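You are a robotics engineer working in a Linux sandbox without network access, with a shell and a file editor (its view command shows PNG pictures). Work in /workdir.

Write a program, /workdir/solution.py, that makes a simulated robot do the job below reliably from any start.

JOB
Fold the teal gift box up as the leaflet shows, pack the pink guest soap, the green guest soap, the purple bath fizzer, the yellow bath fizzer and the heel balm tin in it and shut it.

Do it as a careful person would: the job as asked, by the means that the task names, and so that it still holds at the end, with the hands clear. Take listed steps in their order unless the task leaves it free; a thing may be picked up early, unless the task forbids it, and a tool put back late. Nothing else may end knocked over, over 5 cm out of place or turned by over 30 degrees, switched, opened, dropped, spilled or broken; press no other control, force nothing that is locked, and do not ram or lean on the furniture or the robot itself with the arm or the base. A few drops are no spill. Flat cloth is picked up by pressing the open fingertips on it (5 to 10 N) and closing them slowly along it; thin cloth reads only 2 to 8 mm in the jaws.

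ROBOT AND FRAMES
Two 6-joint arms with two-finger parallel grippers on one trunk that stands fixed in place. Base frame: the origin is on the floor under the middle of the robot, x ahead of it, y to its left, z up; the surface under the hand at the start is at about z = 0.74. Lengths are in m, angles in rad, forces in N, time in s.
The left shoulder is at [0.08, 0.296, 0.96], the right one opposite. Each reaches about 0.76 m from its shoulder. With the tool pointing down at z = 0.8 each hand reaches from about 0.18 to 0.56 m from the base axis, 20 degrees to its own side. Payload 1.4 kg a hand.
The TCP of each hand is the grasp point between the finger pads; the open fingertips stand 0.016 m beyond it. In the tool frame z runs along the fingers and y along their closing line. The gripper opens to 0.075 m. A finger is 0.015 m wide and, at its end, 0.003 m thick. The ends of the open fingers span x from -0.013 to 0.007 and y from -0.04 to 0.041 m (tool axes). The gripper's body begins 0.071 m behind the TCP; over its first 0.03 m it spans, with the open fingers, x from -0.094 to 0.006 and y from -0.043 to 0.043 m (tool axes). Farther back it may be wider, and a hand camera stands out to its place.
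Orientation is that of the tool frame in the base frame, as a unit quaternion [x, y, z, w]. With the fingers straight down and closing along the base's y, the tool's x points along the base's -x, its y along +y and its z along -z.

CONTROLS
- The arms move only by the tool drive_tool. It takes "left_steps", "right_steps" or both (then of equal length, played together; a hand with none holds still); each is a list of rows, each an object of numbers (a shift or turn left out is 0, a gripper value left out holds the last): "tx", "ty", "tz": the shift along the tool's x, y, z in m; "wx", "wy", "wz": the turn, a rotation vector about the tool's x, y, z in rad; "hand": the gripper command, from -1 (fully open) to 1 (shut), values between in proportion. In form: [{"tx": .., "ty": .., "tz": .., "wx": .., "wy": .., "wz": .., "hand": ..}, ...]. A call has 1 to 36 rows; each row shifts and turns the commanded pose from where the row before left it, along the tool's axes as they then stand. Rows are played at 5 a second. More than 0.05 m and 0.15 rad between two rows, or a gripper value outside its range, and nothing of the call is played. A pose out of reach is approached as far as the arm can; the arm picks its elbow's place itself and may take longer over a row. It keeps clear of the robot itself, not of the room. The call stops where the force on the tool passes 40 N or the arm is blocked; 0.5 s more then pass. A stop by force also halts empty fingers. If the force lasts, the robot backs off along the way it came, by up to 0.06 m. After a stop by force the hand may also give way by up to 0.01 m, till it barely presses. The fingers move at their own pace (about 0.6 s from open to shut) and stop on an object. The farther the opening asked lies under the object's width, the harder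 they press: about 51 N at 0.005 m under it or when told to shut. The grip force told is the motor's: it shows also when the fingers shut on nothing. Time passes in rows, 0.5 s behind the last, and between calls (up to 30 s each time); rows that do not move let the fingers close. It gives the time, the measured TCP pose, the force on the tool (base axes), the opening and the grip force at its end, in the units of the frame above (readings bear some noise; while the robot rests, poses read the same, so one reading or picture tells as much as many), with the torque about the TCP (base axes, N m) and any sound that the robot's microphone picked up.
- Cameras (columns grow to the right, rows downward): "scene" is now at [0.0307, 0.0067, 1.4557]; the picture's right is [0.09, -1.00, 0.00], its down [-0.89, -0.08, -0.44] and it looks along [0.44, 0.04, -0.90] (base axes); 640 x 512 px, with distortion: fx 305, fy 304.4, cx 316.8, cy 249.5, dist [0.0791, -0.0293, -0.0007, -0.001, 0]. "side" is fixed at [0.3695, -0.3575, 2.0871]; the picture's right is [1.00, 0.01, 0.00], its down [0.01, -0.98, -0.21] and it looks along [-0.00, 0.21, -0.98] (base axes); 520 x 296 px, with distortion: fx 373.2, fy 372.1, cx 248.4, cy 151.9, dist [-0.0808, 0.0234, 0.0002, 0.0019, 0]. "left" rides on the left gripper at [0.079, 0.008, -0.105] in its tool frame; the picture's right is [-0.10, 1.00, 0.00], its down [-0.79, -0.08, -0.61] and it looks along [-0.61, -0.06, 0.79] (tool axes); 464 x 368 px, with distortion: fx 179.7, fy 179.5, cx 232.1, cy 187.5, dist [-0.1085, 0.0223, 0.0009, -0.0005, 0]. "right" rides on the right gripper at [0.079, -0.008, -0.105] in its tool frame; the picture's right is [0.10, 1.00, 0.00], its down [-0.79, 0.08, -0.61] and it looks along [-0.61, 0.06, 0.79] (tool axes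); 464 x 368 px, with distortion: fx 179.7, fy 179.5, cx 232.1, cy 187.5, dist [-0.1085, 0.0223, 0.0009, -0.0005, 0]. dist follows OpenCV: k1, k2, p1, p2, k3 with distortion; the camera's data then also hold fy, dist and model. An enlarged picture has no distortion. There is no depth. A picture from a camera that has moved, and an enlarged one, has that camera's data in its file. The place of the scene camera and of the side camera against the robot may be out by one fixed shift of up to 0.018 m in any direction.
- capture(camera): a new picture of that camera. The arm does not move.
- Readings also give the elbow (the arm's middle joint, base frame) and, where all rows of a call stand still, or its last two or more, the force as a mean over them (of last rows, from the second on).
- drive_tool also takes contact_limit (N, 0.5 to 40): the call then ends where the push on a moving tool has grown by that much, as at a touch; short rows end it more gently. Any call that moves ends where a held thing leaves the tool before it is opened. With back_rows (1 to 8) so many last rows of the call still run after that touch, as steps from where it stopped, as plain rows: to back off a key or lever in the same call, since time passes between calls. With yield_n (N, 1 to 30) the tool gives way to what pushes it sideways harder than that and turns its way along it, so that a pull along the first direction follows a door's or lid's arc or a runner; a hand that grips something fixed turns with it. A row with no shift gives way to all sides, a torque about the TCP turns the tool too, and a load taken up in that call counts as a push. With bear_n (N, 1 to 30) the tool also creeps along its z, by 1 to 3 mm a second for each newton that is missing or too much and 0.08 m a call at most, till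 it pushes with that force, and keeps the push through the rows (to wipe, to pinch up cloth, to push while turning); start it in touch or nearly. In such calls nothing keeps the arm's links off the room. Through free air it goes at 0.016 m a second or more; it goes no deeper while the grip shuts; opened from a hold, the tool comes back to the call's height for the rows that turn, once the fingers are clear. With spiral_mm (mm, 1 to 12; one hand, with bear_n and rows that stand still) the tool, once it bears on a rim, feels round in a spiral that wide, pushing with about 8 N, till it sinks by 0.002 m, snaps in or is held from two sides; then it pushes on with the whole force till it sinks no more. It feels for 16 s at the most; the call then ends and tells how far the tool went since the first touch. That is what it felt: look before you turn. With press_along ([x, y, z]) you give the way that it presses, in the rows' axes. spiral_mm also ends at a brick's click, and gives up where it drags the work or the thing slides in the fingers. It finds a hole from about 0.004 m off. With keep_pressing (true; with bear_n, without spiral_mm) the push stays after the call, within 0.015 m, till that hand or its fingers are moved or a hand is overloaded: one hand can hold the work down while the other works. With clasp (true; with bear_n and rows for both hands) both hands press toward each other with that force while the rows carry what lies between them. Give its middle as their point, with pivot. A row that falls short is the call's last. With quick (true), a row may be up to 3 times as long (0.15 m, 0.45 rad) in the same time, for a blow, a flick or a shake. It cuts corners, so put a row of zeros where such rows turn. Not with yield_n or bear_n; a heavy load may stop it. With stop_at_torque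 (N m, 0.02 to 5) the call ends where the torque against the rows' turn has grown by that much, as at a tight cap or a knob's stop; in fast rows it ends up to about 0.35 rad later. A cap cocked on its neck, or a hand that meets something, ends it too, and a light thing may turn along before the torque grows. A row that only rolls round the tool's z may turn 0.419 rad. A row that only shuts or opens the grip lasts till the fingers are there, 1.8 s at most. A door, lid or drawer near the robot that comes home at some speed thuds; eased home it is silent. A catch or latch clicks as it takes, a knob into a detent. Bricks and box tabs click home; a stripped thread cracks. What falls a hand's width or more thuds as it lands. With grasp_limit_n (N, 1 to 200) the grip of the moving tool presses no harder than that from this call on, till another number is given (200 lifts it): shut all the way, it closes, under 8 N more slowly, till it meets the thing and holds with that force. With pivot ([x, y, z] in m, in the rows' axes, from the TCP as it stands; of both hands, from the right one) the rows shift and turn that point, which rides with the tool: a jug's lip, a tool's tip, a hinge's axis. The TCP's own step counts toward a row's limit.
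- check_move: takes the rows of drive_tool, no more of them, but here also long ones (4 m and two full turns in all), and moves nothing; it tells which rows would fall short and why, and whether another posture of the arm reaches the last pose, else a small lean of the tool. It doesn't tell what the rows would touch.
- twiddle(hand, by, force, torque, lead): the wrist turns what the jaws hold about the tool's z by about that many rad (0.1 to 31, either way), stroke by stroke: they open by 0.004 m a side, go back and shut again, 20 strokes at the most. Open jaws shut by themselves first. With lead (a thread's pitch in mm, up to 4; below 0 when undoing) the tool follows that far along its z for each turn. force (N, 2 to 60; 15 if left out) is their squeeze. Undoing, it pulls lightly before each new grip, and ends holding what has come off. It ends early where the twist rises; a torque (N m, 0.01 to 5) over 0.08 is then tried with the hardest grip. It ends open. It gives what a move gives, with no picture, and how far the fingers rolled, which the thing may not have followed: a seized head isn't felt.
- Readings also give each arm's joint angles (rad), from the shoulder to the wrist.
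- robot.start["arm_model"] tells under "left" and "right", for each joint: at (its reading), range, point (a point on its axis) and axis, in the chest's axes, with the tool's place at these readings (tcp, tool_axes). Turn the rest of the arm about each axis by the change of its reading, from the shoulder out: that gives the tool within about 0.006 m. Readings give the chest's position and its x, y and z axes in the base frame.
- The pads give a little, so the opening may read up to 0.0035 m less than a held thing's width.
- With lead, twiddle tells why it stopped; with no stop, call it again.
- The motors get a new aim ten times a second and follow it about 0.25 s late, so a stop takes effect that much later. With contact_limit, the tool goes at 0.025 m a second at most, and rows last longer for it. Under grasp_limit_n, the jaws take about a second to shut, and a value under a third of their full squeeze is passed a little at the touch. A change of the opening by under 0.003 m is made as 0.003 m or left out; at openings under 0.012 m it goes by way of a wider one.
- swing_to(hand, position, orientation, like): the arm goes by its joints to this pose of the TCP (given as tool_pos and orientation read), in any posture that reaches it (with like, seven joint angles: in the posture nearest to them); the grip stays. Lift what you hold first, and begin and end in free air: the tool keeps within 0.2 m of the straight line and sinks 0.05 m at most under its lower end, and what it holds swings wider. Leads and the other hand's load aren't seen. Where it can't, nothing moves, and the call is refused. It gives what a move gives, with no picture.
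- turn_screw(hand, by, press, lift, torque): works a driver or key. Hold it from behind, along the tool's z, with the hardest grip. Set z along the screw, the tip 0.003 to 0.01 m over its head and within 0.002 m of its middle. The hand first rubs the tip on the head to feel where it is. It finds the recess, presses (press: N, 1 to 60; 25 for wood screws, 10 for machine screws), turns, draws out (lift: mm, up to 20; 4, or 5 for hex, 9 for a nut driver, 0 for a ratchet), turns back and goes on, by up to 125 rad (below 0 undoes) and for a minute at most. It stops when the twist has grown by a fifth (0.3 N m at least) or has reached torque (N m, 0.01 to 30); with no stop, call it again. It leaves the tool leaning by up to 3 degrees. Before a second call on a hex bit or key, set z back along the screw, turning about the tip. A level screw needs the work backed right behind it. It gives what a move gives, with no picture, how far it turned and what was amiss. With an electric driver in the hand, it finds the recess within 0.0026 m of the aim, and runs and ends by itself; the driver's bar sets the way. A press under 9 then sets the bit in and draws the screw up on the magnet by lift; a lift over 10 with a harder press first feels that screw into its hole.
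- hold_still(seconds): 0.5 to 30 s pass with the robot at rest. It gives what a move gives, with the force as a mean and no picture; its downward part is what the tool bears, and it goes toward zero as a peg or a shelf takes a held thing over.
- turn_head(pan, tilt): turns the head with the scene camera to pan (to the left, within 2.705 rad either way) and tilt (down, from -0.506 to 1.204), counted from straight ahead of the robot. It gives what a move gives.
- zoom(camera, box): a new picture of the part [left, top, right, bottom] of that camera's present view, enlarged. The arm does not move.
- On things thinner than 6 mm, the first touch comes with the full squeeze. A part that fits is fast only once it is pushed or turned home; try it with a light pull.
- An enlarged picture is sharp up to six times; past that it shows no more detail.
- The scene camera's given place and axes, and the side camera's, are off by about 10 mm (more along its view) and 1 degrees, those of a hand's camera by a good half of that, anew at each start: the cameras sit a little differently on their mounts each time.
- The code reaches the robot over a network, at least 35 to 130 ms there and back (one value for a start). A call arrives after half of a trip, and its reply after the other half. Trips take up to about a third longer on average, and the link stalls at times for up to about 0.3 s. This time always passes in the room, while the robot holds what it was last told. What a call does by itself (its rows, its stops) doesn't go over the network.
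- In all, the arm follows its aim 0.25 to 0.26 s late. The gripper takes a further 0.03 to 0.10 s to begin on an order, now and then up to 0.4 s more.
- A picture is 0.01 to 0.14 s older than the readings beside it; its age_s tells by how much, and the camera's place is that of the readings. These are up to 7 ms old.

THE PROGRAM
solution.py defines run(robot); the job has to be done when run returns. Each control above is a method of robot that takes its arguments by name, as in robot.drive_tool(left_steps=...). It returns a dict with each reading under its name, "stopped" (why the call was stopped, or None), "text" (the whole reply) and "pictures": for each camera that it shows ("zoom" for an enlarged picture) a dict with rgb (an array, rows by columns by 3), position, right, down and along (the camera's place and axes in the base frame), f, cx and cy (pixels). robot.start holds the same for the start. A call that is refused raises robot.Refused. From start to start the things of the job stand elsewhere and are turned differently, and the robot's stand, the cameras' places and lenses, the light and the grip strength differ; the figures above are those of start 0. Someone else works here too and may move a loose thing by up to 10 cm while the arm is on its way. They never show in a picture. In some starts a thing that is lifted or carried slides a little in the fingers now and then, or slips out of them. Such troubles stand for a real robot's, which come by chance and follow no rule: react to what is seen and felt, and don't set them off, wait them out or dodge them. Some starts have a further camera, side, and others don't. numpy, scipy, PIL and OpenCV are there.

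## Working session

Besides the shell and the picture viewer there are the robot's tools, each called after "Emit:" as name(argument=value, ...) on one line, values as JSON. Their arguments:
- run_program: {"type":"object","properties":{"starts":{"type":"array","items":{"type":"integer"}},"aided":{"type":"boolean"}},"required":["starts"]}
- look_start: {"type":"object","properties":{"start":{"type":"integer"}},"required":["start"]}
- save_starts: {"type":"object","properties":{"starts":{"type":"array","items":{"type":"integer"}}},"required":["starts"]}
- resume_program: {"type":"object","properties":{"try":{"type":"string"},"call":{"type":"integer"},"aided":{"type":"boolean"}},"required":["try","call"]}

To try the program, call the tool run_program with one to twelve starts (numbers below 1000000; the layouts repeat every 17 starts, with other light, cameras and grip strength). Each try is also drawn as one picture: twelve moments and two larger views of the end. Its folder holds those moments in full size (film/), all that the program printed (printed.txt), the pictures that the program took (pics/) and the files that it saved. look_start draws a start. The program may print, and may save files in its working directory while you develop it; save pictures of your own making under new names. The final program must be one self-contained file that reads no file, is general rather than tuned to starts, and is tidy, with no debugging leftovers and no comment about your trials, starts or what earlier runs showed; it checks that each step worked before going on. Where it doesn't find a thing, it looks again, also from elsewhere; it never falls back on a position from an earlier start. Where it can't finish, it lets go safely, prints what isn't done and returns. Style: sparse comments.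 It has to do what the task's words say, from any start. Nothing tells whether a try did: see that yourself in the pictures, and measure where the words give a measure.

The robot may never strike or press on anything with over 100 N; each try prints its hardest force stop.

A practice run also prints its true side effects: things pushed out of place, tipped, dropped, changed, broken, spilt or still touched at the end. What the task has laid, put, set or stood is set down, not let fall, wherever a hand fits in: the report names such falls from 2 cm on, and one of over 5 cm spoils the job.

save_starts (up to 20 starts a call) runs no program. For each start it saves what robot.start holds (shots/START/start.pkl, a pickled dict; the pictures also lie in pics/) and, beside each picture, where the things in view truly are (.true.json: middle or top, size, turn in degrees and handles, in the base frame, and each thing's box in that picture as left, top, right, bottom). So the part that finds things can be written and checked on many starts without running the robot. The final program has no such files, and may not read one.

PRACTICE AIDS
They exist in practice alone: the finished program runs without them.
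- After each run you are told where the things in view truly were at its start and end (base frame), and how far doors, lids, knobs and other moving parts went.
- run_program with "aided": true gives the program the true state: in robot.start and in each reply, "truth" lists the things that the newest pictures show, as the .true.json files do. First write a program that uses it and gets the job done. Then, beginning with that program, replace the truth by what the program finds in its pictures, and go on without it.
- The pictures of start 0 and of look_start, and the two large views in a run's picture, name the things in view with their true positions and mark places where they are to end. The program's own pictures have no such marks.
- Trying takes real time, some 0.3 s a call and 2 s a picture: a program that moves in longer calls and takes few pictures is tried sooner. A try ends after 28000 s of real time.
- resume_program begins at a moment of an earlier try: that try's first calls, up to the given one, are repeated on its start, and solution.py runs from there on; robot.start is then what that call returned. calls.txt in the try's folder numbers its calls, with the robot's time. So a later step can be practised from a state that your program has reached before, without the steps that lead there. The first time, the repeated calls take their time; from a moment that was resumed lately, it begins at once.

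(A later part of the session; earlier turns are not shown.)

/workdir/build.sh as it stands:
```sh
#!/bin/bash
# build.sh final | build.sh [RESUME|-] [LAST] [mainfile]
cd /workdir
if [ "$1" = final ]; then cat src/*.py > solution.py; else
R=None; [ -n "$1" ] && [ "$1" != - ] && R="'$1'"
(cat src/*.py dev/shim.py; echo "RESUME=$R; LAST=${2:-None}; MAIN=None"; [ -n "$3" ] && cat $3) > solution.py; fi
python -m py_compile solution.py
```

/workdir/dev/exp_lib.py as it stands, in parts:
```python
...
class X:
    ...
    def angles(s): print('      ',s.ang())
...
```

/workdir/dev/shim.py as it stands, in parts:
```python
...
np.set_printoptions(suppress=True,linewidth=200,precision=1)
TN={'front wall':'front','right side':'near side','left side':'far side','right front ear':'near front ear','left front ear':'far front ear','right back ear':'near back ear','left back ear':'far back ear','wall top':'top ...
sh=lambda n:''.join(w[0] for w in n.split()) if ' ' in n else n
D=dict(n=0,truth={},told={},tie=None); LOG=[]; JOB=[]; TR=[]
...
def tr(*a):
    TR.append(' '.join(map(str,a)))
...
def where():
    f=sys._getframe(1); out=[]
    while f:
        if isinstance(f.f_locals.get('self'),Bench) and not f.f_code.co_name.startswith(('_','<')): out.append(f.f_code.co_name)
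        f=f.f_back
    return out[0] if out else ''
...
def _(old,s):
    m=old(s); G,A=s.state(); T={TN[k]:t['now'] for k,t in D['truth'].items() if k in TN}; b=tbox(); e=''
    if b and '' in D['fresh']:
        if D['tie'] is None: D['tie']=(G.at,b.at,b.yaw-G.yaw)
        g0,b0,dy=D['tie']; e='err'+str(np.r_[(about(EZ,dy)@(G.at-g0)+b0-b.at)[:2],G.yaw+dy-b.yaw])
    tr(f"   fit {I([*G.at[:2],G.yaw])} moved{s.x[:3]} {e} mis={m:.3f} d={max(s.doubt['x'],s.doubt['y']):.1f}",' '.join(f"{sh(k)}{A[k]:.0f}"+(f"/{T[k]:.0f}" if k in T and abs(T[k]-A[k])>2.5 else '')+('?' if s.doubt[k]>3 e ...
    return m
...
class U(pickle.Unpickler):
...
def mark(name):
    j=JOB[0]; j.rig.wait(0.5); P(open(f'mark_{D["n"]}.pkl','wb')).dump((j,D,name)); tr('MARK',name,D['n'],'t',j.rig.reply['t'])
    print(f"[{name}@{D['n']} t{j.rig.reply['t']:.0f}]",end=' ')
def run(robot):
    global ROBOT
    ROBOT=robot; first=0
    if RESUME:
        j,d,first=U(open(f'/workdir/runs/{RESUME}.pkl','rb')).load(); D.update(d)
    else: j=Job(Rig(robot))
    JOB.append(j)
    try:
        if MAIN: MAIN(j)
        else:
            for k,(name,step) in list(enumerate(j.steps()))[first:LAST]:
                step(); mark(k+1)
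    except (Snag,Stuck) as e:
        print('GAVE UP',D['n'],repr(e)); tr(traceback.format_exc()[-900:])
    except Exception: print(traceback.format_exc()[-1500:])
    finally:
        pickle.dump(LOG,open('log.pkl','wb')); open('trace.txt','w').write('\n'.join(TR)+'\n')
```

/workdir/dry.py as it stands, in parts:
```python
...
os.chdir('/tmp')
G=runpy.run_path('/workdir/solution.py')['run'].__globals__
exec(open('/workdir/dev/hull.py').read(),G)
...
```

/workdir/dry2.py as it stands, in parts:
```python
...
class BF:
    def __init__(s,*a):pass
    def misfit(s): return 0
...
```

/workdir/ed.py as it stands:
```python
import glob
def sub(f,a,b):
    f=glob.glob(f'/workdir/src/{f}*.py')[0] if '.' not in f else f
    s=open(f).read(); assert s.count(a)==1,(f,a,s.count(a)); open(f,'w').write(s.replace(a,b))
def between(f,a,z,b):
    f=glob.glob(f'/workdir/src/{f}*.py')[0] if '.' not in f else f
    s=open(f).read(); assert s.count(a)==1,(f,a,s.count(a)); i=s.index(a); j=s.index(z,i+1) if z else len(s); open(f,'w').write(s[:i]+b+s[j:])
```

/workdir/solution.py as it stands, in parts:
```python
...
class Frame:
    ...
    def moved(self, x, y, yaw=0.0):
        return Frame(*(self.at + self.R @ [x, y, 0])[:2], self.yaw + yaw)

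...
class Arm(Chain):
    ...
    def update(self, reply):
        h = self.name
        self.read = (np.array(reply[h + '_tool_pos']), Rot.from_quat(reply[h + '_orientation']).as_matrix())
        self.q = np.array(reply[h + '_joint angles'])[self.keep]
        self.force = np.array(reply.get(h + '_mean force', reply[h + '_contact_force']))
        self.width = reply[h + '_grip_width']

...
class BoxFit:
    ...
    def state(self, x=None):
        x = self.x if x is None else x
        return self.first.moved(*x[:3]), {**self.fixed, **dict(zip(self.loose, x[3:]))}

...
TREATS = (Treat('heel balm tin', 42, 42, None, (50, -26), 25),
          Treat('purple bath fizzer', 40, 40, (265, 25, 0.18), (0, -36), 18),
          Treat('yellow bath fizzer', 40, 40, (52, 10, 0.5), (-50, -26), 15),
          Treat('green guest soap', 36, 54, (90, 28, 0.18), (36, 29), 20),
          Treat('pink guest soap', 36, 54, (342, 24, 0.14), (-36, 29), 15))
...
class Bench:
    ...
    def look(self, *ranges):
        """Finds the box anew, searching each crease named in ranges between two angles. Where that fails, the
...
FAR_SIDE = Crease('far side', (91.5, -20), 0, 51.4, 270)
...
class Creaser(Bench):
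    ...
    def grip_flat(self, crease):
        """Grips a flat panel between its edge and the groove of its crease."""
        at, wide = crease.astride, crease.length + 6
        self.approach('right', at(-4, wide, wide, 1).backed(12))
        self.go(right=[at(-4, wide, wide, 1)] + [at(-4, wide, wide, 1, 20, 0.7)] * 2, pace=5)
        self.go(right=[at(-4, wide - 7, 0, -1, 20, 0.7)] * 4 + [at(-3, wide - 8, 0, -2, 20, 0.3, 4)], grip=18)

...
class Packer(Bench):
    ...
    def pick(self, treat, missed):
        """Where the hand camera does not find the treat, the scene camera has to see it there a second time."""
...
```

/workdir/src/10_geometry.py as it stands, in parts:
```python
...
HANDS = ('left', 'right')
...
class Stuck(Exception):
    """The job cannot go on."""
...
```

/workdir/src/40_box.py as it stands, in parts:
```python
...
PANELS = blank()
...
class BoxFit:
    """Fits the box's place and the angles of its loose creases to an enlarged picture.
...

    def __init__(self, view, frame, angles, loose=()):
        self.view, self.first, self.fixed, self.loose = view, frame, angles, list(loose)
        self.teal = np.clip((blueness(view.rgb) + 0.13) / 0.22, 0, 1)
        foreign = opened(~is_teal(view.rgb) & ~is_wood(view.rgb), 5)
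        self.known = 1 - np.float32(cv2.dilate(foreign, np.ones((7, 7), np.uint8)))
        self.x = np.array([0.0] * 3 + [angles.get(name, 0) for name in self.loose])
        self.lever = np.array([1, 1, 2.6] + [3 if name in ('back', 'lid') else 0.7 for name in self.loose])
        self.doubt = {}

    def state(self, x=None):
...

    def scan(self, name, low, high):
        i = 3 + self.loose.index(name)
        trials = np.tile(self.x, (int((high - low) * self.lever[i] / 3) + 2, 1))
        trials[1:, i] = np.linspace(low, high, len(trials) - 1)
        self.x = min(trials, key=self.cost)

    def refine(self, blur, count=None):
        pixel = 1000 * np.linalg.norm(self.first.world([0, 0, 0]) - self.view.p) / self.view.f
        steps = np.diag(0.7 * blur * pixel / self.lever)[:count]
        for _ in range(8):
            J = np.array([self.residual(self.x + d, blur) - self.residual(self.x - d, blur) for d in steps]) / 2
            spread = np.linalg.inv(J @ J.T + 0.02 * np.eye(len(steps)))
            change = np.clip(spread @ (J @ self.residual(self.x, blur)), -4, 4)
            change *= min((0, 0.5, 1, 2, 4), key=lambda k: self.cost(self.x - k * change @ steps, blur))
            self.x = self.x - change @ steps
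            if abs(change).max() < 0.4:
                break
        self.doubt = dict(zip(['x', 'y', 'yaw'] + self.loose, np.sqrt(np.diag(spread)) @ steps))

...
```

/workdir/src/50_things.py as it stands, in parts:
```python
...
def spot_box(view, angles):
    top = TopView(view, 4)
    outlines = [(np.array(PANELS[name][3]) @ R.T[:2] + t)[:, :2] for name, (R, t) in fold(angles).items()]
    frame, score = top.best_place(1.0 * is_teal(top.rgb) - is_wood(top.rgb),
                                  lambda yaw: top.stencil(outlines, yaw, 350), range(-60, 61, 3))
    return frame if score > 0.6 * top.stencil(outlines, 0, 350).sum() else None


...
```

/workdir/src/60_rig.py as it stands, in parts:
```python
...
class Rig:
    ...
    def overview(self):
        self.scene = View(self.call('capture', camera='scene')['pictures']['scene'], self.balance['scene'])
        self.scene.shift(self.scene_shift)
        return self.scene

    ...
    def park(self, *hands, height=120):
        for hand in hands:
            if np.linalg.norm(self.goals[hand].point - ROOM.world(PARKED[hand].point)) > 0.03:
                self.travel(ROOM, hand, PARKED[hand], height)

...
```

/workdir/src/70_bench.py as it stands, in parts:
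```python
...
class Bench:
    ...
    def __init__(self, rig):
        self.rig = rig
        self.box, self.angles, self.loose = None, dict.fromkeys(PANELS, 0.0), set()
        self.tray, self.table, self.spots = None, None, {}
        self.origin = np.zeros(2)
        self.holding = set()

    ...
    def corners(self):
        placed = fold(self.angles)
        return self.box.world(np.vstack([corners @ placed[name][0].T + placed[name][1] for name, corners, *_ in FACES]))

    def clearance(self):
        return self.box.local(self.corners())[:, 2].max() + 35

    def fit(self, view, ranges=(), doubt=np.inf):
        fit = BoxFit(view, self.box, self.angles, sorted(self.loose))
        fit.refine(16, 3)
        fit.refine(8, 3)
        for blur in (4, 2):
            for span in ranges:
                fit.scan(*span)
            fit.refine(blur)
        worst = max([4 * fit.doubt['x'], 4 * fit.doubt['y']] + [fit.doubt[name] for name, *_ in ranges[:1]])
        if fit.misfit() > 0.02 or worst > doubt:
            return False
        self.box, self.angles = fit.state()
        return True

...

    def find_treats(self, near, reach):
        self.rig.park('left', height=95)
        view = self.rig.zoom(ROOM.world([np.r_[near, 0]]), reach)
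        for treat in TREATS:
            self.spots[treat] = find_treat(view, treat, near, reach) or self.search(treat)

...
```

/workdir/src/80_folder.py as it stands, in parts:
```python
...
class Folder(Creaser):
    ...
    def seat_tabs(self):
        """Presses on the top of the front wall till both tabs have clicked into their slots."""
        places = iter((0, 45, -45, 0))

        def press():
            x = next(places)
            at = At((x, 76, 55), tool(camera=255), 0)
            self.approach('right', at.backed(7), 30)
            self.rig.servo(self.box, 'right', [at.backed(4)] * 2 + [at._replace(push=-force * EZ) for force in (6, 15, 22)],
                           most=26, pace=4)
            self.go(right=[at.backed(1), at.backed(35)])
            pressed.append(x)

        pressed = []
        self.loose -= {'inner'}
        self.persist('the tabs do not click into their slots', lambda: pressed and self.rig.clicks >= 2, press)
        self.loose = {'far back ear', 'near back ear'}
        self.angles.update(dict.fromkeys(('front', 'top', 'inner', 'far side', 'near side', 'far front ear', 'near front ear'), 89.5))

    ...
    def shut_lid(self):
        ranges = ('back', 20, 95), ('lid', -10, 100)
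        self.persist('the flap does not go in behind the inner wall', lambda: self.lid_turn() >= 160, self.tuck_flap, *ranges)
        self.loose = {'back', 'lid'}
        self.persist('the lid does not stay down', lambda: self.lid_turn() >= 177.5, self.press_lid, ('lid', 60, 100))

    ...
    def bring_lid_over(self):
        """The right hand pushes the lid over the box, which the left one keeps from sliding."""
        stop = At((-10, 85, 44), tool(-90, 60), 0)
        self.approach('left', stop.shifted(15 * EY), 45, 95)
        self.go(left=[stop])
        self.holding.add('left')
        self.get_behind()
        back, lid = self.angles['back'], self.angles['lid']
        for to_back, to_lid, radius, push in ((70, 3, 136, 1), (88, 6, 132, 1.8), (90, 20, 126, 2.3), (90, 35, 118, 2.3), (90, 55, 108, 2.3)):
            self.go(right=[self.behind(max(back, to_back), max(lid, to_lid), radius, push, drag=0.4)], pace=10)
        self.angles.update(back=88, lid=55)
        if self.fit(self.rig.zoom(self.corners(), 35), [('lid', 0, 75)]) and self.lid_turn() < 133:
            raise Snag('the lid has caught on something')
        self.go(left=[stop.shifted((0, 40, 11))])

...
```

Emit:
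run_program(starts=[1,3,6], aided=true)

```text
start 1: the program ran to its end; ended at 103 s after 70 calls; force stops 0; side effects: gift tray was pushed out of place; picture: runs/087_start1/film.png
truly, at the start (base frame, m): teal gift box middle [0.427, -0.32, 0.741], turned 178.0 degrees; pink guest soap middle [0.6, -0.019, 0.753], turned 95.0 degrees; teal gift box inside top [0.427, -0.322, 0.743], turned 178.0 degrees; green guest soap middle [0.516, 0.061, 0.753], turned 95.0 degrees; purple bath fizzer middle [0.598, 0.063, 0.753], turned 92.0 degrees; yellow bath fizzer middle [0.518, -0.021, 0.753], turned 92.0 degrees; heel balm tin middle [0.437, 0.017, 0.753], turned 92.0 degrees; teal gift box right side middle [0.31, -0.315, 0.741], turned to 0.0 degrees (shut 90.0, open 0.0); teal gift box right front ear middle [0.315, -0.208, 0.741], turned to -0.0 degrees (shut 90.0, open 0.0); teal gift box front wall middle [0.432, -0.213, 0.741], turned to -0.0 degrees (shut 90.0, open 0.0); teal gift box wall top middle [0.433, -0.184, 0.741], turned to -0.0 degrees (shut 90.0, open 0.0); teal gift box inner wall middle [0.434, -0.156, 0.741], turned to -0.0 degrees (shut 90.0, open 0.0); teal gift box right back ear middle [0.306, -0.422, 0.741], turned to 0.0 degrees (shut 90.0, open 0.0); teal gift box back wall middle [0.423, -0.427, 0.741], turned to -0.0 degrees (shut 90.0, open 0.0); teal gift box left side middle [0.544, -0.325, 0.741], turned to 0.0 degrees (shut 90.0, open 0.0); teal gift box left front ear middle [0.548, -0.218, 0.741], turned to -0.0 degrees (shut 90.0, open 0.0)
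truly, at the end (base frame, m): teal gift box middle [0.427, -0.32, 0.741], turned 178.0 degrees; pink guest soap middle [0.535, 0.048, 0.753], turned 93.0 degrees; teal gift box inside top [0.427, -0.322, 0.743], turned 178.0 degrees; green guest soap middle [0.453, 0.131, 0.753], turned 93.0 degrees; purple bath fizzer middle [0.536, 0.13, 0.753], turned 89.0 degrees; yellow bath fizzer middle [0.453, 0.049, 0.753], turned 89.0 degrees; heel balm tin middle [0.373, 0.09, 0.753], turned 89.0 degrees; teal gift box right side middle [0.31, -0.315, 0.741], turned to 0.0 degrees (shut 90.0, open 0.0); teal gift box right back ear middle [0.306, -0.422, 0.741], turned to 0.0 degrees (shut 90.0, open 0.0); teal gift box back wall middle [0.423, -0.427, 0.741], turned to -0.0 degrees (shut 90.0, open 0.0); teal gift box right front ear middle [0.315, -0.208, 0.741], turned to -0.0 degrees (shut 90.0, open 0.0); teal gift box right lid wing middle [0.312, -0.528, 0.741], turned to 0.0 degrees (shut 90.0, open 0.0); teal gift box front wall middle [0.432, -0.213, 0.741], turned to -0.0 degrees (shut 90.0, open 0.0); teal gift box lid middle [0.418, -0.529, 0.741], turned to 0.0 degrees (shut 90.0, open 0.0); teal gift box wall top middle [0.433, -0.184, 0.741], turned to -0.0 degrees (shut 90.0, open 0.0); teal gift box inner wall middle [0.434, -0.156, 0.741], turned to -0.0 degrees (shut 90.0, open 0.0)
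truly, parts that move: teal gift box right side turns from 90 (shut) to 0 (open) degrees: 0 at the start, 0 to 0 on the way, 0 at the end; teal gift box right front ear turns from 90 (shut) to 0 (open) degrees: -0 at the start, -0 to -0 on the way, -0 at the end; teal gift box front wall turns from 90 (shut) to 0 (open) degrees: -0 at the start, -0 to -0 on the way, -0 at the end; teal gift box wall top turns from 90 (shut) to 0 (open) degrees: -0 at the start, -0 to -0 on the way, -0 at the end; teal gift box inner wall turns from 90 (shut) to 0 (open) degrees: -0 at the start, -0 to -0 on the way, -0 at the end; teal gift box right back ear turns from 90 (shut) to 0 (open) degrees: 0 at the start, 0 to 0 on the way, 0 at the end; teal gift box back wall turns from 90 (shut) to 0 (open) degrees: -0 at the start, -0 to -0 on the way, -0 at the end; teal gift box left side turns from 90 (shut) to 0 (open) degrees: 0 at the start, 0 to 0 on the way, 0 at the end
[1@61 t80] [2@68 t99]    ~~~~^^
  File "solution.py", line 1181, in fold_sides
    self.carry(self.before_robot(405, -200, 0))
    ~~~~~~~~~~^^^^^^^^^^^^^^^^^^^^^^^^^^^^^^^^^
  File "solution.py", line 1147, in carry
    self.persist('the box does not come along', lambda: self.box.apart(place) < 22, slide)
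    ~~~~~~~~~~~~^^^^^^^^^^^^^^^^^^^^^^^^^^^^^^^^^^^^^^^^^^^^^^^^^^^^^^^^^^^^^^^^^^^^^^^^^^
  File "solution.py", line 1002, in persist
    attempt()
    ~~~~~~~^^
  File "solution.py", line 1141, in slide
    self.grip_flat(wall)
    ~~~~~~~~~~~~~~^^^^^^
  File "solution.py", line 1065, in grip_flat
    self.approach('right', at(-4, wide, wide, 1).backed(12))
    ~~~~~~~~~~~~~^^^^^^^^^^^^^^^^^^^^^^^^^^^^^^^^^^^^^^^^^^^
  File "solution.py", line 985, in approach
    if BoxFit(rig.zoom(self.corners(), 35), self.box, self.angles).misfit() > 0.02:
       ~~~~~~~~~~~~~~~~~~~~~~~~~~~~~~~~~~~~~~~~~~~~~~~~~~~~~~~~~~~~~~~~~~^^
  File "solution.py", line 1659, in <lambda>
    old=getattr(cls,name); setattr(cls,name,lambda s,*a,**k:f(old,s,*a,**k))
                                                            ~^^^^^^^^^^^^^^
  File "solution.py", line 1689, in _
    tr(f"   fit {I([*G.at[:2],G.yaw])} moved{s.x[:3]} {e} mis={m:.3f} d={max(s.doubt['x'],s.doubt['y']):.1f}",' '.join(f"{sh(k)}{A[k]:.0f}"+(f"/{T[k]:.0f}" if k in T and abs(T[k]-A[k])>2.5 else '')+('?' if s.doubt[k]>3 else '') for k in s.loose))
                                                                             ~~~~~~~^^^^^
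KeyError: 'x'

start 3: the program ran to its end; ended at 89 s after 64 calls; force stops 0; side effects: none; picture: runs/087_start3/film.png
truly, at the start (base frame, m): teal gift box middle [0.299, -0.21, 0.741], turned 177.0 degrees; pink guest soap middle [0.466, 0.097, 0.753], turned 99.0 degrees; teal gift box inside top [0.299, -0.212, 0.743], turned 177.0 degrees; green guest soap middle [0.376, 0.17, 0.753], turned 99.0 degrees; purple bath fizzer middle [0.458, 0.179, 0.753], turned 96.0 degrees; yellow bath fizzer middle [0.385, 0.089, 0.753], turned 96.0 degrees; heel balm tin middle [0.301, 0.12, 0.753], turned 96.0 degrees; teal gift box wall top middle [0.307, -0.074, 0.741], turned to -0.0 degrees (shut 90.0, open 0.0); teal gift box front wall middle [0.305, -0.103, 0.741], turned to -0.0 degrees (shut 90.0, open 0.0); teal gift box inner wall middle [0.309, -0.046, 0.741], turned to -0.0 degrees (shut 90.0, open 0.0); teal gift box right front ear middle [0.189, -0.096, 0.741], turned to -0.0 degrees (shut 90.0, open 0.0); soap tray middle [0.383, 0.129, 0.745], turned 96.0 degrees; teal gift box right side middle [0.182, -0.203, 0.741], turned to 0.0 degrees (shut 90.0, open 0.0); teal gift box left front ear middle [0.422, -0.11, 0.741], turned to -0.0 degrees (shut 90.0, open 0.0); teal gift box left side middle [0.416, -0.217, 0.741], turned to 0.0 degrees (shut 90.0, open 0.0); teal gift box back wall middle [0.293, -0.317, 0.741], turned to -0.0 degrees (shut 90.0, open 0.0)
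truly, at the end (base frame, m): teal gift box middle [0.299, -0.21, 0.741], turned 177.0 degrees; pink guest soap middle [0.466, 0.097, 0.753], turned 99.0 degrees; teal gift box inside top [0.299, -0.212, 0.743], turned 177.0 degrees; green guest soap middle [0.376, 0.17, 0.753], turned 99.0 degrees; purple bath fizzer middle [0.458, 0.179, 0.753], turned 96.0 degrees; yellow bath fizzer middle [0.385, 0.089, 0.753], turned 96.0 degrees; heel balm tin middle [0.301, 0.12, 0.753], turned 96.0 degrees; teal gift box left side middle [0.416, -0.217, 0.741], turned to 0.0 degrees (shut 90.0, open 0.0); teal gift box left back ear middle [0.41, -0.324, 0.741], turned to 0.0 degrees (shut 90.0, open 0.0); teal gift box left front ear middle [0.422, -0.11, 0.741], turned to -0.0 degrees (shut 90.0, open 0.0); teal gift box back wall middle [0.293, -0.317, 0.741], turned to -0.0 degrees (shut 90.0, open 0.0); teal gift box front wall middle [0.305, -0.103, 0.741], turned to -0.0 degrees (shut 90.0, open 0.0); teal gift box left lid wing middle [0.393, -0.429, 0.741], turned to 0.0 degrees (shut 90.0, open 0.0); gift box leaflet middle [0.647, -0.211, 0.873], turned -83.0 degrees; teal gift box wall top middle [0.307, -0.074, 0.741], turned to -0.0 degrees (shut 90.0, open 0.0); teal gift box inner wall middle [0.309, -0.046, 0.741], turned to -0.0 degrees (shut 90.0, open 0.0)
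truly, parts that move: teal gift box wall top turns from 90 (shut) to 0 (open) degrees: -0 at the start, -0 to -0 on the way, -0 at the end; teal gift box front wall turns from 90 (shut) to 0 (open) degrees: -0 at the start, -0 to -0 on the way, -0 at the end; teal gift box inner wall turns from 90 (shut) to 0 (open) degrees: -0 at the start, -0 to -0 on the way, -0 at the end; teal gift box right front ear turns from 90 (shut) to 0 (open) degrees: -0 at the start, -0 to -0 on the way, -0 at the end; teal gift box right side turns from 90 (shut) to 0 (open) degrees: 0 at the start, 0 to 0 on the way, 0 at the end; teal gift box left front ear turns from 90 (shut) to 0 (open) degrees: -0 at the start, -0 to -0 on the way, -0 at the end; teal gift box left side turns from 90 (shut) to 0 (open) degrees: 0 at the start, 0 to 0 on the way, 0 at the end; teal gift box back wall turns from 90 (shut) to 0 (open) degrees: -0 at the start, -0 to -0 on the way, -0 at the end
[1@61 t84] [2@62 t85]  ~~~~^^
  File "solution.py", line 1179, in fold_sides
    self.carry(self.before_robot(360, -200, -5))
    ~~~~~~~~~~^^^^^^^^^^^^^^^^^^^^^^^^^^^^^^^^^^
  File "solution.py", line 1147, in carry
    self.persist('the box does not come along', lambda: self.box.apart(place) < 22, slide)
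    ~~~~~~~~~~~~^^^^^^^^^^^^^^^^^^^^^^^^^^^^^^^^^^^^^^^^^^^^^^^^^^^^^^^^^^^^^^^^^^^^^^^^^^
  File "solution.py", line 1002, in persist
    attempt()
    ~~~~~~~^^
  File "solution.py", line 1141, in slide
    self.grip_flat(wall)
    ~~~~~~~~~~~~~~^^^^^^
  File "solution.py", line 1065, in grip_flat
    self.approach('right', at(-4, wide, wide, 1).backed(12))
    ~~~~~~~~~~~~~^^^^^^^^^^^^^^^^^^^^^^^^^^^^^^^^^^^^^^^^^^^
  File "solution.py", line 985, in approach
    if BoxFit(rig.zoom(self.corners(), 35), self.box, self.angles).misfit() > 0.02:
       ~~~~~~~~~~~~~~~~~~~~~~~~~~~~~~~~~~~~~~~~~~~~~~~~~~~~~~~~~~~~~~~~~~^^
  File "solution.py", line 1659, in <lambda>
    old=getattr(cls,name); setattr(cls,name,lambda s,*a,**k:f(old,s,*a,**k))
                                                            ~^^^^^^^^^^^^^^
  File "solution.py", line 1689, in _
    tr(f"   fit {I([*G.at[:2],G.yaw])} moved{s.x[:3]} {e} mis={m:.3f} d={max(s.doubt['x'],s.doubt['y']):.1f}",' '.join(f"{sh(k)}{A[k]:.0f}"+(f"/{T[k]:.0f}" if k in T and abs(T[k]-A[k])>2.5 else '')+('?' if s.doubt[k]>3 else '') for k in s.loose))
                                                                             ~~~~~~~^^^^^
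KeyError: 'x'

start 6: the program ran to its end; ended at 91 s after 64 calls; force stops 0; side effects: none; picture: runs/087_start6/film.png
truly, at the start (base frame, m): teal gift box middle [0.485, -0.113, 0.741], turned -159.0 degrees; pink guest soap middle [0.41, 0.22, 0.753], turned -87.0 degrees; teal gift box inside top [0.486, -0.114, 0.743], turned -159.0 degrees; green guest soap middle [0.492, 0.138, 0.753], turned -87.0 degrees; purple bath fizzer middle [0.41, 0.138, 0.753], turned -90.0 degrees; yellow bath fizzer middle [0.492, 0.22, 0.753], turned -90.0 degrees; heel balm tin middle [0.572, 0.18, 0.753], turned -90.0 degrees; teal gift box right front ear middle [0.337, -0.055, 0.741], turned to -0.0 degrees (shut 90.0, open 0.0); teal gift box right side middle [0.376, -0.155, 0.741], turned to 0.0 degrees (shut 90.0, open 0.0); teal gift box front wall middle [0.446, -0.013, 0.741], turned to -0.0 degrees (shut 90.0, open 0.0); teal gift box wall top middle [0.436, 0.014, 0.741], turned to -0.0 degrees (shut 90.0, open 0.0); teal gift box inner wall middle [0.425, 0.04, 0.741], turned to -0.0 degrees (shut 90.0, open 0.0); soap tray middle [0.49, 0.18, 0.745], turned -90.0 degrees; teal gift box right back ear middle [0.415, -0.255, 0.741], turned to 0.0 degrees (shut 90.0, open 0.0); teal gift box back wall middle [0.524, -0.213, 0.741], turned to -0.0 degrees (shut 90.0, open 0.0); teal gift box left front ear middle [0.555, 0.03, 0.741], turned to -0.0 degrees (shut 90.0, open 0.0)
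truly, at the end (base frame, m): teal gift box middle [0.485, -0.113, 0.741], turned -159.0 degrees; pink guest soap middle [0.41, 0.22, 0.753], turned -87.0 degrees; teal gift box inside top [0.486, -0.114, 0.743], turned -159.0 degrees; green guest soap middle [0.492, 0.138, 0.753], turned -87.0 degrees; purple bath fizzer middle [0.41, 0.138, 0.753], turned -90.0 degrees; yellow bath fizzer middle [0.492, 0.22, 0.753], turned -90.0 degrees; heel balm tin middle [0.572, 0.18, 0.753], turned -90.0 degrees; teal gift box right side middle [0.376, -0.155, 0.741], turned to 0.0 degrees (shut 90.0, open 0.0); teal gift box right back ear middle [0.415, -0.255, 0.741], turned to 0.0 degrees (shut 90.0, open 0.0); teal gift box right front ear middle [0.337, -0.055, 0.741], turned to -0.0 degrees (shut 90.0, open 0.0); teal gift box back wall middle [0.524, -0.213, 0.741], turned to -0.0 degrees (shut 90.0, open 0.0); teal gift box right lid wing middle [0.463, -0.35, 0.741], turned to 0.0 degrees (shut 90.0, open 0.0); teal gift box front wall middle [0.446, -0.013, 0.741], turned to -0.0 degrees (shut 90.0, open 0.0); teal gift box lid middle [0.561, -0.308, 0.741], turned to 0.0 degrees (shut 90.0, open 0.0); teal gift box wall top middle [0.436, 0.014, 0.741], turned to -0.0 degrees (shut 90.0, open 0.0); teal gift box inner wall middle [0.425, 0.04, 0.741], turned to -0.0 degrees (shut 90.0, open 0.0)
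truly, parts that move: teal gift box right front ear turns from 90 (shut) to 0 (open) degrees: -0 at the start, -0 to -0 on the way, -0 at the end; teal gift box right side turns from 90 (shut) to 0 (open) degrees: 0 at the start, 0 to 0 on the way, 0 at the end; teal gift box front wall turns from 90 (shut) to 0 (open) degrees: -0 at the start, -0 to -0 on the way, -0 at the end; teal gift box wall top turns from 90 (shut) to 0 (open) degrees: -0 at the start, -0 to -0 on the way, -0 at the end; teal gift box inner wall turns from 90 (shut) to 0 (open) degrees: -0 at the start, -0 to -0 on the way, -0 at the end; teal gift box right back ear turns from 90 (shut) to 0 (open) degrees: 0 at the start, 0 to 0 on the way, 0 at the end; teal gift box back wall turns from 90 (shut) to 0 (open) degrees: -0 at the start, -0 to -0 on the way, -0 at the end; teal gift box left front ear turns from 90 (shut) to 0 (open) degrees: -0 at the start, -0 to -0 on the way, -0 at the end
[1@61 t85] [2@62 t86]    ~~~~^^
  File "solution.py", line 1181, in fold_sides
    self.carry(self.before_robot(405, -200, 0))
    ~~~~~~~~~~^^^^^^^^^^^^^^^^^^^^^^^^^^^^^^^^^
  File "solution.py", line 1147, in carry
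    self.persist('the box does not come along', lambda: self.box.apart(place) < 22, slide)
    ~~~~~~~~~~~~^^^^^^^^^^^^^^^^^^^^^^^^^^^^^^^^^^^^^^^^^^^^^^^^^^^^^^^^^^^^^^^^^^^^^^^^^^
  File "solution.py", line 1002, in persist
    attempt()
    ~~~~~~~^^
  File "solution.py", line 1141, in slide
    self.grip_flat(wall)
    ~~~~~~~~~~~~~~^^^^^^
  File "solution.py", line 1065, in grip_flat
    self.approach('right', at(-4, wide, wide, 1).backed(12))
    ~~~~~~~~~~~~~^^^^^^^^^^^^^^^^^^^^^^^^^^^^^^^^^^^^^^^^^^^
  File "solution.py", line 985, in approach
    if BoxFit(rig.zoom(self.corners(), 35), self.box, self.angles).misfit() > 0.02:
       ~~~~~~~~~~~~~~~~~~~~~~~~~~~~~~~~~~~~~~~~~~~~~~~~~~~~~~~~~~~~~~~~~~^^
  File "solution.py", line 1659, in <lambda>
    old=getattr(cls,name); setattr(cls,name,lambda s,*a,**k:f(old,s,*a,**k))
                                                            ~^^^^^^^^^^^^^^
  File "solution.py", line 1689, in _
    tr(f"   fit {I([*G.at[:2],G.yaw])} moved{s.x[:3]} {e} mis={m:.3f} d={max(s.doubt['x'],s.doubt['y']):.1f}",' '.join(f"{sh(k)}{A[k]:.0f}"+(f"/{T[k]:.0f}" if k in T and abs(T[k]-A[k])>2.5 else '')+('?' if s.doubt[k]>3 else '') for k in s.loose))
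                                                                             ~~~~~~~^^^^^
KeyError: 'x'
```

```bash
cd /workdir; python - <<'EOF'
from ed import *
sub('dev/shim.py',"    m=old(s); G,A=s.state();","    m=old(s)\n    if not s.doubt: TR[-1]+=f' glance={m:.3f}'; return m\n    G,A=s.state();")
sub('dev/shim.py',"except Exception: print(traceback.format_exc()[-1500:])","except Exception as e: print('CRASH',D['n'],repr(e)); tr(traceback.format_exc()[-1500:])")
sub('dev/shim.py',"not f.f_code.co_name.startswith(('_','<')):","not f.f_code.co_name.startswith(('_','<','go')):")
sub('dev/shim.py',"tr(traceback.format_exc()[-900:])","tr('GAVE UP',repr(e))")
sub('dev/shim.py',"""    print(f"[{name}@{D['n']} t{j.rig.reply['t']:.0f}]",end=' ')""","""    print(f"{name}@{D['n']}",end=' ')""")
EOF
./build.sh; cat > /tmp/t.py <<'EOF'
import runpy,pickle,os,time
os.chdir('/tmp'); G=runpy.run_path('/workdir/solution.py')['run'].__globals__; globals().update({k:v for k,v in G.items() if not k.startswith('__')})
L=pickle.load(open('/workdir/runs/087_start3/log.pkl','rb'))
class R:
    def zoom(s,**k): return L[-1]['r']
    def capture(s,camera): return [e for e in L if e['name']=='capture' and e['kw']['camera']==camera][-1]['r']
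    def drive_tool(s,**k): return L[-2]['r']
    hold_still=drive_tool
G['ROBOT']=R(); j,d,_=U(open('/workdir/runs/087_start3/mark_62.pkl','rb')).load(); JOB.append(j); D.update(d)
t=time.time(); j.look(('far side',-3,108)); print(time.time()-t)
j.box=j.box.moved(90,60,20); t=time.time(); j.look(('near side',-3,108)); print(time.time()-t)
j.grip_flat(FAR_SIDE)
print('\n'.join(l[:150] for l in TR if 'fit' in l or 'glance' in l))
for f in (j.pack,lambda:j.pick(TREATS[0],{}),j.set_down,j.put_tray_back):
    try: f()
    except (Snag,Stuck) as e: print(repr(e))
EOF
python /tmp/t.py; for s in 1 3 6; do grep -c learn runs/087_start$s/trace.txt; grep "learn" runs/087_start$s/trace.txt | sed 's/.*\] \[//' | tr -d ']' | awk 'NF==6{printf "%.1f ", sqrt($1*$1+$2*$2+$3*$3)} NF==4{printf "(%s) ",$0}'; echo; done; sed -n '/MARK 1/,$p' runs/087_start1/trace.txt | cut -c1-170 | head -12
```

```text
0.4225950241088867
1.2340624332427979
   fit 323,-235,-4 moved[ 0.1 -0.1  0.1] err[-0.3 -0.   0. ] mis=0.000 d=0.4 fs-1
   fit 324,-235,-3 moved[-104.7  -25.7  -20. ] err[ 0.1 -0.   0.1] mis=0.000 d=0.4 fs-2 ns-27/0?
   fit 324,-235,-3 moved[-104.7  -25.7  -20. ] err[ 0.1 -0.   0.1] mis=0.000 d=0.4 fs-2 ns-27/0?
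#67 approach zoom    glance=0.000
Stuck('the heel balm tin is not in sight')
Snag('it is not where it was')
Stuck('the tray is not in sight')
15
0.1 0.1 (-0.  0.  0. -0.) 0.4 1.1 0.9 0.1 0.2 1.2 (-0.   0.1  0.  -0.1) 1.1 1.0 2.4 1.9 1.5 
16
0.0 1.5 0.3 ( 0.1  0.  -0.  -0.1) 2.0 1.2 1.1 0.1 0.3 0.4 (-0.1  0.   0.1 -0. ) 3.0 0.2 1.4 2.4 1.5 
16
0.0 0.2 0.2 (-0.   0.   0.  -0.1) 0.8 1.2 0.7 0.0 0.3 1.0 (-0.  -0.1  0.2  0.1) 0.9 5.6 0.8 1.2 2.1 
MARK 1 61 t 80.0
#62 slide_tray  l 12,423,32 e=1,-1,2 F=1,-1,2 w=24.1/0  
#63 slide_tray  l 11,424,30 e=-0,1,0 F=-1,0,-1 w=24.1/0  
#64 slide_tray  l 12,424,9 e=2,0,4 F=-1,0,1 w=2.5/33  
#65 slide_tray  l -63,504,61 e=-4,-2,-4 F=-0,-1,-2 w=23.5/0  
#66 find_tray  l -157,666,198 e=2,3,-2 F=3,0,-0 w=29.4/0  
#67 find_tray zoom   
#68  hold_still   
MARK 2 68 t 98.8
#69 approach  r -125,-40,75 e=-1,0,1 F=-0,-0,1 w=57.1/0  
#70 approach zoom   
```

```bash
cd /workdir && python - <<'EOF'
from ed import *
sub('40',"    def __init__(self, view, frame, angles, loose=()):\n","    def __init__(self, view, frame, angles, loose):\n")
sub('40',"        self.doubt = {}\n","        self.low, self.high = np.array([(-np.inf, np.inf)] * 3 + list(loose.values())).T\n        self.doubt = {}\n")
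sub('40','''    def scan(self, name, low, high):
        i = 3 + self.loose.index(name)
''','''    def scan(self, name):
        i = 3 + self.loose.index(name)
        low, high = self.low[i], self.high[i]
''')
sub('40',"self.x = self.x - change @ steps","self.x = np.clip(self.x - change @ steps, self.low, self.high)")
sub('70',"dict.fromkeys(PANELS, 0.0), set()","dict.fromkeys(PANELS, 0.0), {}")
between('70','    def fit(self','    def find_treats','''    def fit(self, view, creases=(), doubt=np.inf):
        fit = BoxFit(view, self.box, self.angles, self.loose)
        fit.refine(16, 3)
        fit.refine(8, 3)
        for blur in (4, 2):
            for name in creases:
                fit.scan(name)
            fit.refine(blur)
        worst = max([4 * fit.doubt['x'], 4 * fit.doubt['y']] + [fit.doubt[name] for name in creases[:1]])
        if fit.misfit() > 0.02 or worst > doubt:
            return False
        self.box, self.angles = fit.state()
        return True

    def look(self, *ranges):
        """Finds the box anew, searching each crease named in ranges between two angles. Where that fails, the
        hands that hold nothing get out of the way for a wider look."""
        rig, creases = self.rig, [name for name, *_ in ranges]
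        self.loose.update({name: bounds for name, *bounds in ranges})
        if self.fit(rig.zoom(self.corners(), 35), creases, 3):
            return
        rig.park(*(hand for hand in HANDS if hand not in self.holding), height=self.clearance())
        if self.fit(rig.zoom(self.corners(), 60), creases):
            return
        for self.box in (self.box, spot_box(rig.overview(), self.angles) or self.box):
            if self.fit(rig.zoom(self.corners(), 100), creases + list(self.loose)):
                return
        raise Stuck('the box cannot be made out')

''')
sub('70',"self.box, self.angles).misfit()","self.box, self.angles, {}).misfit()")
sub('80',"        self.loose -= {'inner'}\n","")
sub('80',"self.loose = {'far back ear', 'near back ear'}","self.loose = {ear: (45, 110) for ear in ('far back ear', 'near back ear')}")
sub('80',"self.loose = {'back', 'lid'}","self.loose = {'back': (75, 95)}")
sub('80',"""        if self.fit(self.rig.zoom(self.corners(), 35), [('lid', 0, 75)]) and""","""        self.loose.update(back=(20, 95), lid=(-10, 100))
        if self.fit(self.rig.zoom(self.corners(), 35), ['lid']) and""")
EOF
./build.sh; sed -i 's/JOB.append(j); D.update(d)/&; j.loose={}/' /tmp/t.py; python /tmp/t.py | head -6; python dry2.py 1
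```

```text
0.41443514823913574
1.4511997699737549
   fit 323,-235,-4 moved[ 0.1 -0.1  0.1] err[-0.3 -0.   0. ] mis=0.000 d=0.4 fs-1
   fit 324,-235,-4 moved[-104.8  -25.8  -20. ] err[-0.  -0.1  0. ] mis=0.000 d=0.4 fs-2 ns-0?
   fit 324,-235,-4 moved[-104.8  -25.8  -20. ] err[-0.  -0.1  0. ] mis=0.000 d=0.4 fs-2 ns-0?
#67 approach zoom    glance=0.000
1 517,20,2 758s 
```

Emit:
run_program(starts=[1,3,6], aided=true)

```text
start 1: the program ran to its end; ended at 169 s after 105 calls; force stops 0; side effects: gift tray was pushed out of place; picture: runs/088_start1/film.png
truly, at the start (base frame, m): teal gift box middle [0.427, -0.32, 0.741], turned 178.0 degrees; pink guest soap middle [0.6, -0.019, 0.753], turned 95.0 degrees; teal gift box inside top [0.427, -0.322, 0.743], turned 178.0 degrees; green guest soap middle [0.516, 0.061, 0.753], turned 95.0 degrees; purple bath fizzer middle [0.598, 0.063, 0.753], turned 92.0 degrees; yellow bath fizzer middle [0.518, -0.021, 0.753], turned 92.0 degrees; heel balm tin middle [0.437, 0.017, 0.753], turned 92.0 degrees; teal gift box right side middle [0.31, -0.315, 0.741], turned to 0.0 degrees (shut 90.0, open 0.0); teal gift box right front ear middle [0.315, -0.208, 0.741], turned to -0.0 degrees (shut 90.0, open 0.0); teal gift box front wall middle [0.432, -0.213, 0.741], turned to -0.0 degrees (shut 90.0, open 0.0); teal gift box wall top middle [0.433, -0.184, 0.741], turned to -0.0 degrees (shut 90.0, open 0.0); teal gift box inner wall middle [0.434, -0.156, 0.741], turned to -0.0 degrees (shut 90.0, open 0.0); teal gift box right back ear middle [0.306, -0.422, 0.741], turned to 0.0 degrees (shut 90.0, open 0.0); teal gift box back wall middle [0.423, -0.427, 0.741], turned to -0.0 degrees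 (shut 90.0, open 0.0); teal gift box left side middle [0.544, -0.325, 0.741], turned to 0.0 degrees (shut 90.0, open 0.0); teal gift box left front ear middle [0.548, -0.218, 0.741], turned to -0.0 degrees (shut 90.0, open 0.0)
truly, at the end (base frame, m): teal gift box middle [0.463, -0.275, 0.742], turned 166.0 degrees; pink guest soap middle [0.533, 0.047, 0.753], turned 92.0 degrees; teal gift box inside top [0.462, -0.276, 0.743], turned 166.0 degrees; green guest soap middle [0.479, 0.115, 0.753], turned 92.0 degrees; purple bath fizzer middle [0.534, 0.129, 0.753], turned 89.0 degrees; yellow bath fizzer middle [0.451, 0.048, 0.753], turned 89.0 degrees; heel balm tin middle [0.372, 0.09, 0.753], turned 89.0 degrees; teal gift box right side middle [0.349, -0.247, 0.742], turned to -0.0 degrees (shut 90.0, open 0.0); teal gift box right back ear middle [0.324, -0.351, 0.742], turned to 0.1 degrees (shut 90.0, open 0.0); teal gift box right front ear middle [0.374, -0.143, 0.742], turned to 0.2 degrees (shut 90.0, open 0.0); teal gift box back wall middle [0.437, -0.379, 0.742], turned to -0.0 degrees (shut 90.0, open 0.0); teal gift box right lid wing middle [0.309, -0.456, 0.742], turned to 0.0 degrees (shut 90.0, open 0.0); teal gift box front wall middle [0.488, -0.17, 0.742], turned to -0.0 degrees (shut 90.0, open 0.0); teal gift box wall top middle [0.495, -0.142, 0.742], turned to -0.0 degrees (shut 90.0, open 0.0); teal gift box inner wall middle [0.501, -0.115, 0.742], turned to 0.0 degrees (shut 90.0, open 0.0); teal gift box lid middle [0.413, -0.478, 0.742], turned to 0.0 degrees (shut 90.0, open 0.0)
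truly, parts that move: teal gift box right side turns from 90 (shut) to 0 (open) degrees: 0 at the start, 0 to 0.5 on the way, -0 at the end; teal gift box right front ear turns from 90 (shut) to 0 (open) degrees: -0 at the start, -0 to 0.2 on the way, 0.2 at the end; teal gift box front wall turns from 90 (shut) to 0 (open) degrees: -0 at the start, -0 to -0 on the way, -0 at the end; teal gift box wall top turns from 90 (shut) to 0 (open) degrees: -0 at the start, -0 to -0 on the way, -0 at the end; teal gift box inner wall turns from 90 (shut) to 0 (open) degrees: -0 at the start, -0 to -0 on the way, 0 at the end; teal gift box right back ear turns from 90 (shut) to 0 (open) degrees: 0 at the start, 0 to 0.1 on the way, 0.1 at the end; teal gift box back wall turns from 90 (shut) to 0 (open) degrees: -0 at the start, -0 to -0 on the way, -0 at the end; teal gift box left side turns from 90 (shut) to 0 (open) degrees: 0 at the start, 0 to 0 on the way, 0 at the end
1@61 2@68 GAVE UP 105 Stuck('the box does not come along')

start 3: the program ran to its end; ended at 157 s after 99 calls; force stops 0; side effects: none; picture: runs/088_start3/film.png
truly, at the start (base frame, m): teal gift box middle [0.299, -0.21, 0.741], turned 177.0 degrees; pink guest soap middle [0.466, 0.097, 0.753], turned 99.0 degrees; teal gift box inside top [0.299, -0.212, 0.743], turned 177.0 degrees; green guest soap middle [0.376, 0.17, 0.753], turned 99.0 degrees; purple bath fizzer middle [0.458, 0.179, 0.753], turned 96.0 degrees; yellow bath fizzer middle [0.385, 0.089, 0.753], turned 96.0 degrees; heel balm tin middle [0.301, 0.12, 0.753], turned 96.0 degrees; teal gift box wall top middle [0.307, -0.074, 0.741], turned to -0.0 degrees (shut 90.0, open 0.0); teal gift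 box front wall middle [0.305, -0.103, 0.741], turned to -0.0 degrees (shut 90.0, open 0.0); teal gift box inner wall middle [0.309, -0.046, 0.741], turned to -0.0 degrees (shut 90.0, open 0.0); teal gift box right front ear middle [0.189, -0.096, 0.741], turned to -0.0 degrees (shut 90.0, open 0.0); soap tray middle [0.383, 0.129, 0.745], turned 96.0 degrees; teal gift box right side middle [0.182, -0.203, 0.741], turned to 0.0 degrees (shut 90.0, open 0.0); teal gift box left front ear middle [0.422, -0.11, 0.741], turned to -0.0 degrees (shut 90.0, open 0.0); teal gift box left side middle [0.416, -0.217, 0.741], turned to 0.0 degrees (shut 90.0, open 0.0); teal gift box back wall middle [0.293, -0.317, 0.741], turned to -0.0 degrees (shut 90.0, open 0.0)
truly, at the end (base frame, m): teal gift box middle [0.267, -0.207, 0.742], turned -179.0 degrees; pink guest soap middle [0.466, 0.097, 0.753], turned 99.0 degrees; teal gift box inside top [0.267, -0.209, 0.743], turned -179.0 degrees; green guest soap middle [0.376, 0.17, 0.753], turned 99.0 degrees; purple bath fizzer middle [0.458, 0.179, 0.753], turned 96.0 degrees; yellow bath fizzer middle [0.385, 0.089, 0.753], turned 96.0 degrees; heel balm tin middle [0.301, 0.12, 0.753], turned 96.0 degrees; teal gift box left side middle [0.384, -0.205, 0.742], turned to -0.0 degrees (shut 90.0, open 0.0); teal gift box left back ear middle [0.385, -0.312, 0.742], turned to 0.0 degrees (shut 90.0, open 0.0); gift box leaflet middle [0.647, -0.211, 0.873], turned -83.0 degrees; teal gift box left front ear middle [0.382, -0.097, 0.742], turned to 0.1 degrees (shut 90.0, open 0.0); teal gift box left lid wing middle [0.377, -0.418, 0.742], turned to 0.0 degrees (shut 90.0, open 0.0); teal gift box back wall middle [0.268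, -0.314, 0.742], turned to -0.0 degrees (shut 90.0, open 0.0); teal gift box front wall middle [0.265, -0.1, 0.742], turned to 0.0 degrees (shut 90.0, open 0.0); teal gift box wall top middle [0.264, -0.071, 0.742], turned to -0.0 degrees (shut 90.0, open 0.0); teal gift box inner wall middle [0.264, -0.042, 0.742], turned to 0.0 degrees (shut 90.0, open 0.0)
truly, parts that move: teal gift box wall top turns from 90 (shut) to 0 (open) degrees: -0 at the start, -0 to -0 on the way, -0 at the end; teal gift box front wall turns from 90 (shut) to 0 (open) degrees: -0 at the start, -0 to -0 on the way, 0 at the end; teal gift box inner wall turns from 90 (shut) to 0 (open) degrees: -0 at the start, -0 to -0 on the way, 0 at the end; teal gift box right front ear turns from 90 (shut) to 0 (open) degrees: -0 at the start, -0 to -0 on the way, -0 at the end; teal gift box right side turns from 90 (shut) to 0 (open) degrees: 0 at the start, 0 to 0 on the way, 0 at the end; teal gift box left front ear turns from 90 (shut) to 0 (open) degrees: -0 at the start, -0 to 0.1 on the way, 0.1 at the end; teal gift box left side turns from 90 (shut) to 0 (open) degrees: 0 at the start, 0 to 0.7 on the way, -0 at the end; teal gift box back wall turns from 90 (shut) to 0 (open) degrees: -0 at the start, -0 to -0 on the way, -0 at the end
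1@61 2@62 GAVE UP 99 Stuck('the box does not come along')

start 6: the program ran to its end; ended at 164 s after 101 calls; force stops 0; side effects: none; picture: runs/088_start6/film.png
truly, at the start (base frame, m): teal gift box middle [0.485, -0.113, 0.741], turned -159.0 degrees; pink guest soap middle [0.41, 0.22, 0.753], turned -87.0 degrees; teal gift box inside top [0.486, -0.114, 0.743], turned -159.0 degrees; green guest soap middle [0.492, 0.138, 0.753], turned -87.0 degrees; purple bath fizzer middle [0.41, 0.138, 0.753], turned -90.0 degrees; yellow bath fizzer middle [0.492, 0.22, 0.753], turned -90.0 degrees; heel balm tin middle [0.572, 0.18, 0.753], turned -90.0 degrees; teal gift box right front ear middle [0.337, -0.055, 0.741], turned to -0.0 degrees (shut 90.0, open 0.0); teal gift box right side middle [0.376, -0.155, 0.741], turned to 0.0 degrees (shut 90.0, open 0.0); teal gift box front wall middle [0.446, -0.013, 0.741], turned to -0.0 degrees (shut 90.0, open 0.0); teal gift box wall top middle [0.436, 0.014, 0.741], turned to -0.0 degrees (shut 90.0, open 0.0); teal gift box inner wall middle [0.425, 0.04, 0.741], turned to -0.0 degrees (shut 90.0, open 0.0); soap tray middle [0.49, 0.18, 0.745], turned -90.0 degrees; teal gift box right back ear middle [0.415, -0.255, 0.741], turned to 0.0 degrees (shut 90.0, open 0.0); teal gift box back wall middle [0.524, -0.213, 0.741], turned to -0.0 degrees (shut 90.0, open 0.0); teal gift box left front ear middle [0.555, 0.03, 0.741], turned to -0.0 degrees (shut 90.0, open 0.0)
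truly, at the end (base frame, m): teal gift box middle [0.498, -0.113, 0.742], turned -158.0 degrees; pink guest soap middle [0.41, 0.22, 0.753], turned -87.0 degrees; teal gift box inside top [0.498, -0.115, 0.743], turned -158.0 degrees; green guest soap middle [0.492, 0.139, 0.753], turned -87.0 degrees; purple bath fizzer middle [0.41, 0.138, 0.753], turned -90.0 degrees; yellow bath fizzer middle [0.492, 0.221, 0.753], turned -90.0 degrees; heel balm tin middle [0.572, 0.181, 0.753], turned -90.0 degrees; teal gift box right side middle [0.389, -0.158, 0.742], turned to -0.0 degrees (shut 90.0, open 0.0); teal gift box right back ear middle [0.43, -0.256, 0.742], turned to 0.1 degrees (shut 90.0, open 0.0); teal gift box right front ear middle [0.349, -0.058, 0.742], turned to 0.0 degrees (shut 90.0, open 0.0); teal gift box right lid wing middle [0.479, -0.35, 0.742], turned to 0.0 degrees (shut 90.0, open 0.0); teal gift box back wall middle [0.538, -0.213, 0.742], turned to -0.0 degrees (shut 90.0, open 0.0); teal gift box front wall middle [0.457, -0.014, 0.742], turned to -0.0 degrees (shut 90.0, open 0.0); teal gift box wall top middle [0.446, 0.013, 0.742], turned to 0.0 degrees (shut 90.0, open 0.0); teal gift box lid middle [0.577, -0.307, 0.742], turned to 0.0 degrees (shut 90.0, open 0.0); teal gift box inner wall middle [0.435, 0.039, 0.742], turned to 0.0 degrees (shut 90.0, open 0.0)
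truly, parts that move: teal gift box right front ear turns from 90 (shut) to 0 (open) degrees: -0 at the start, -0 to -0 on the way, 0 at the end; teal gift box right side turns from 90 (shut) to 0 (open) degrees: 0 at the start, -0.1 to 0.4 on the way, -0 at the end; teal gift box front wall turns from 90 (shut) to 0 (open) degrees: -0 at the start, -0 to -0 on the way, -0 at the end; teal gift box wall top turns from 90 (shut) to 0 (open) degrees: -0 at the start, -0 to -0 on the way, 0 at the end; teal gift box inner wall turns from 90 (shut) to 0 (open) degrees: -0 at the start, -0 to -0 on the way, 0 at the end; teal gift box right back ear turns from 90 (shut) to 0 (open) degrees: 0 at the start, 0 to 0.1 on the way, 0.1 at the end; teal gift box back wall turns from 90 (shut) to 0 (open) degrees: -0 at the start, -0 to -0 on the way, -0 at the end; teal gift box left front ear turns from 90 (shut) to 0 (open) degrees: -0 at the start, -0 to -0 on the way, -0 at the end
1@61 2@62 GAVE UP 101 Stuck('the box does not come along')
```

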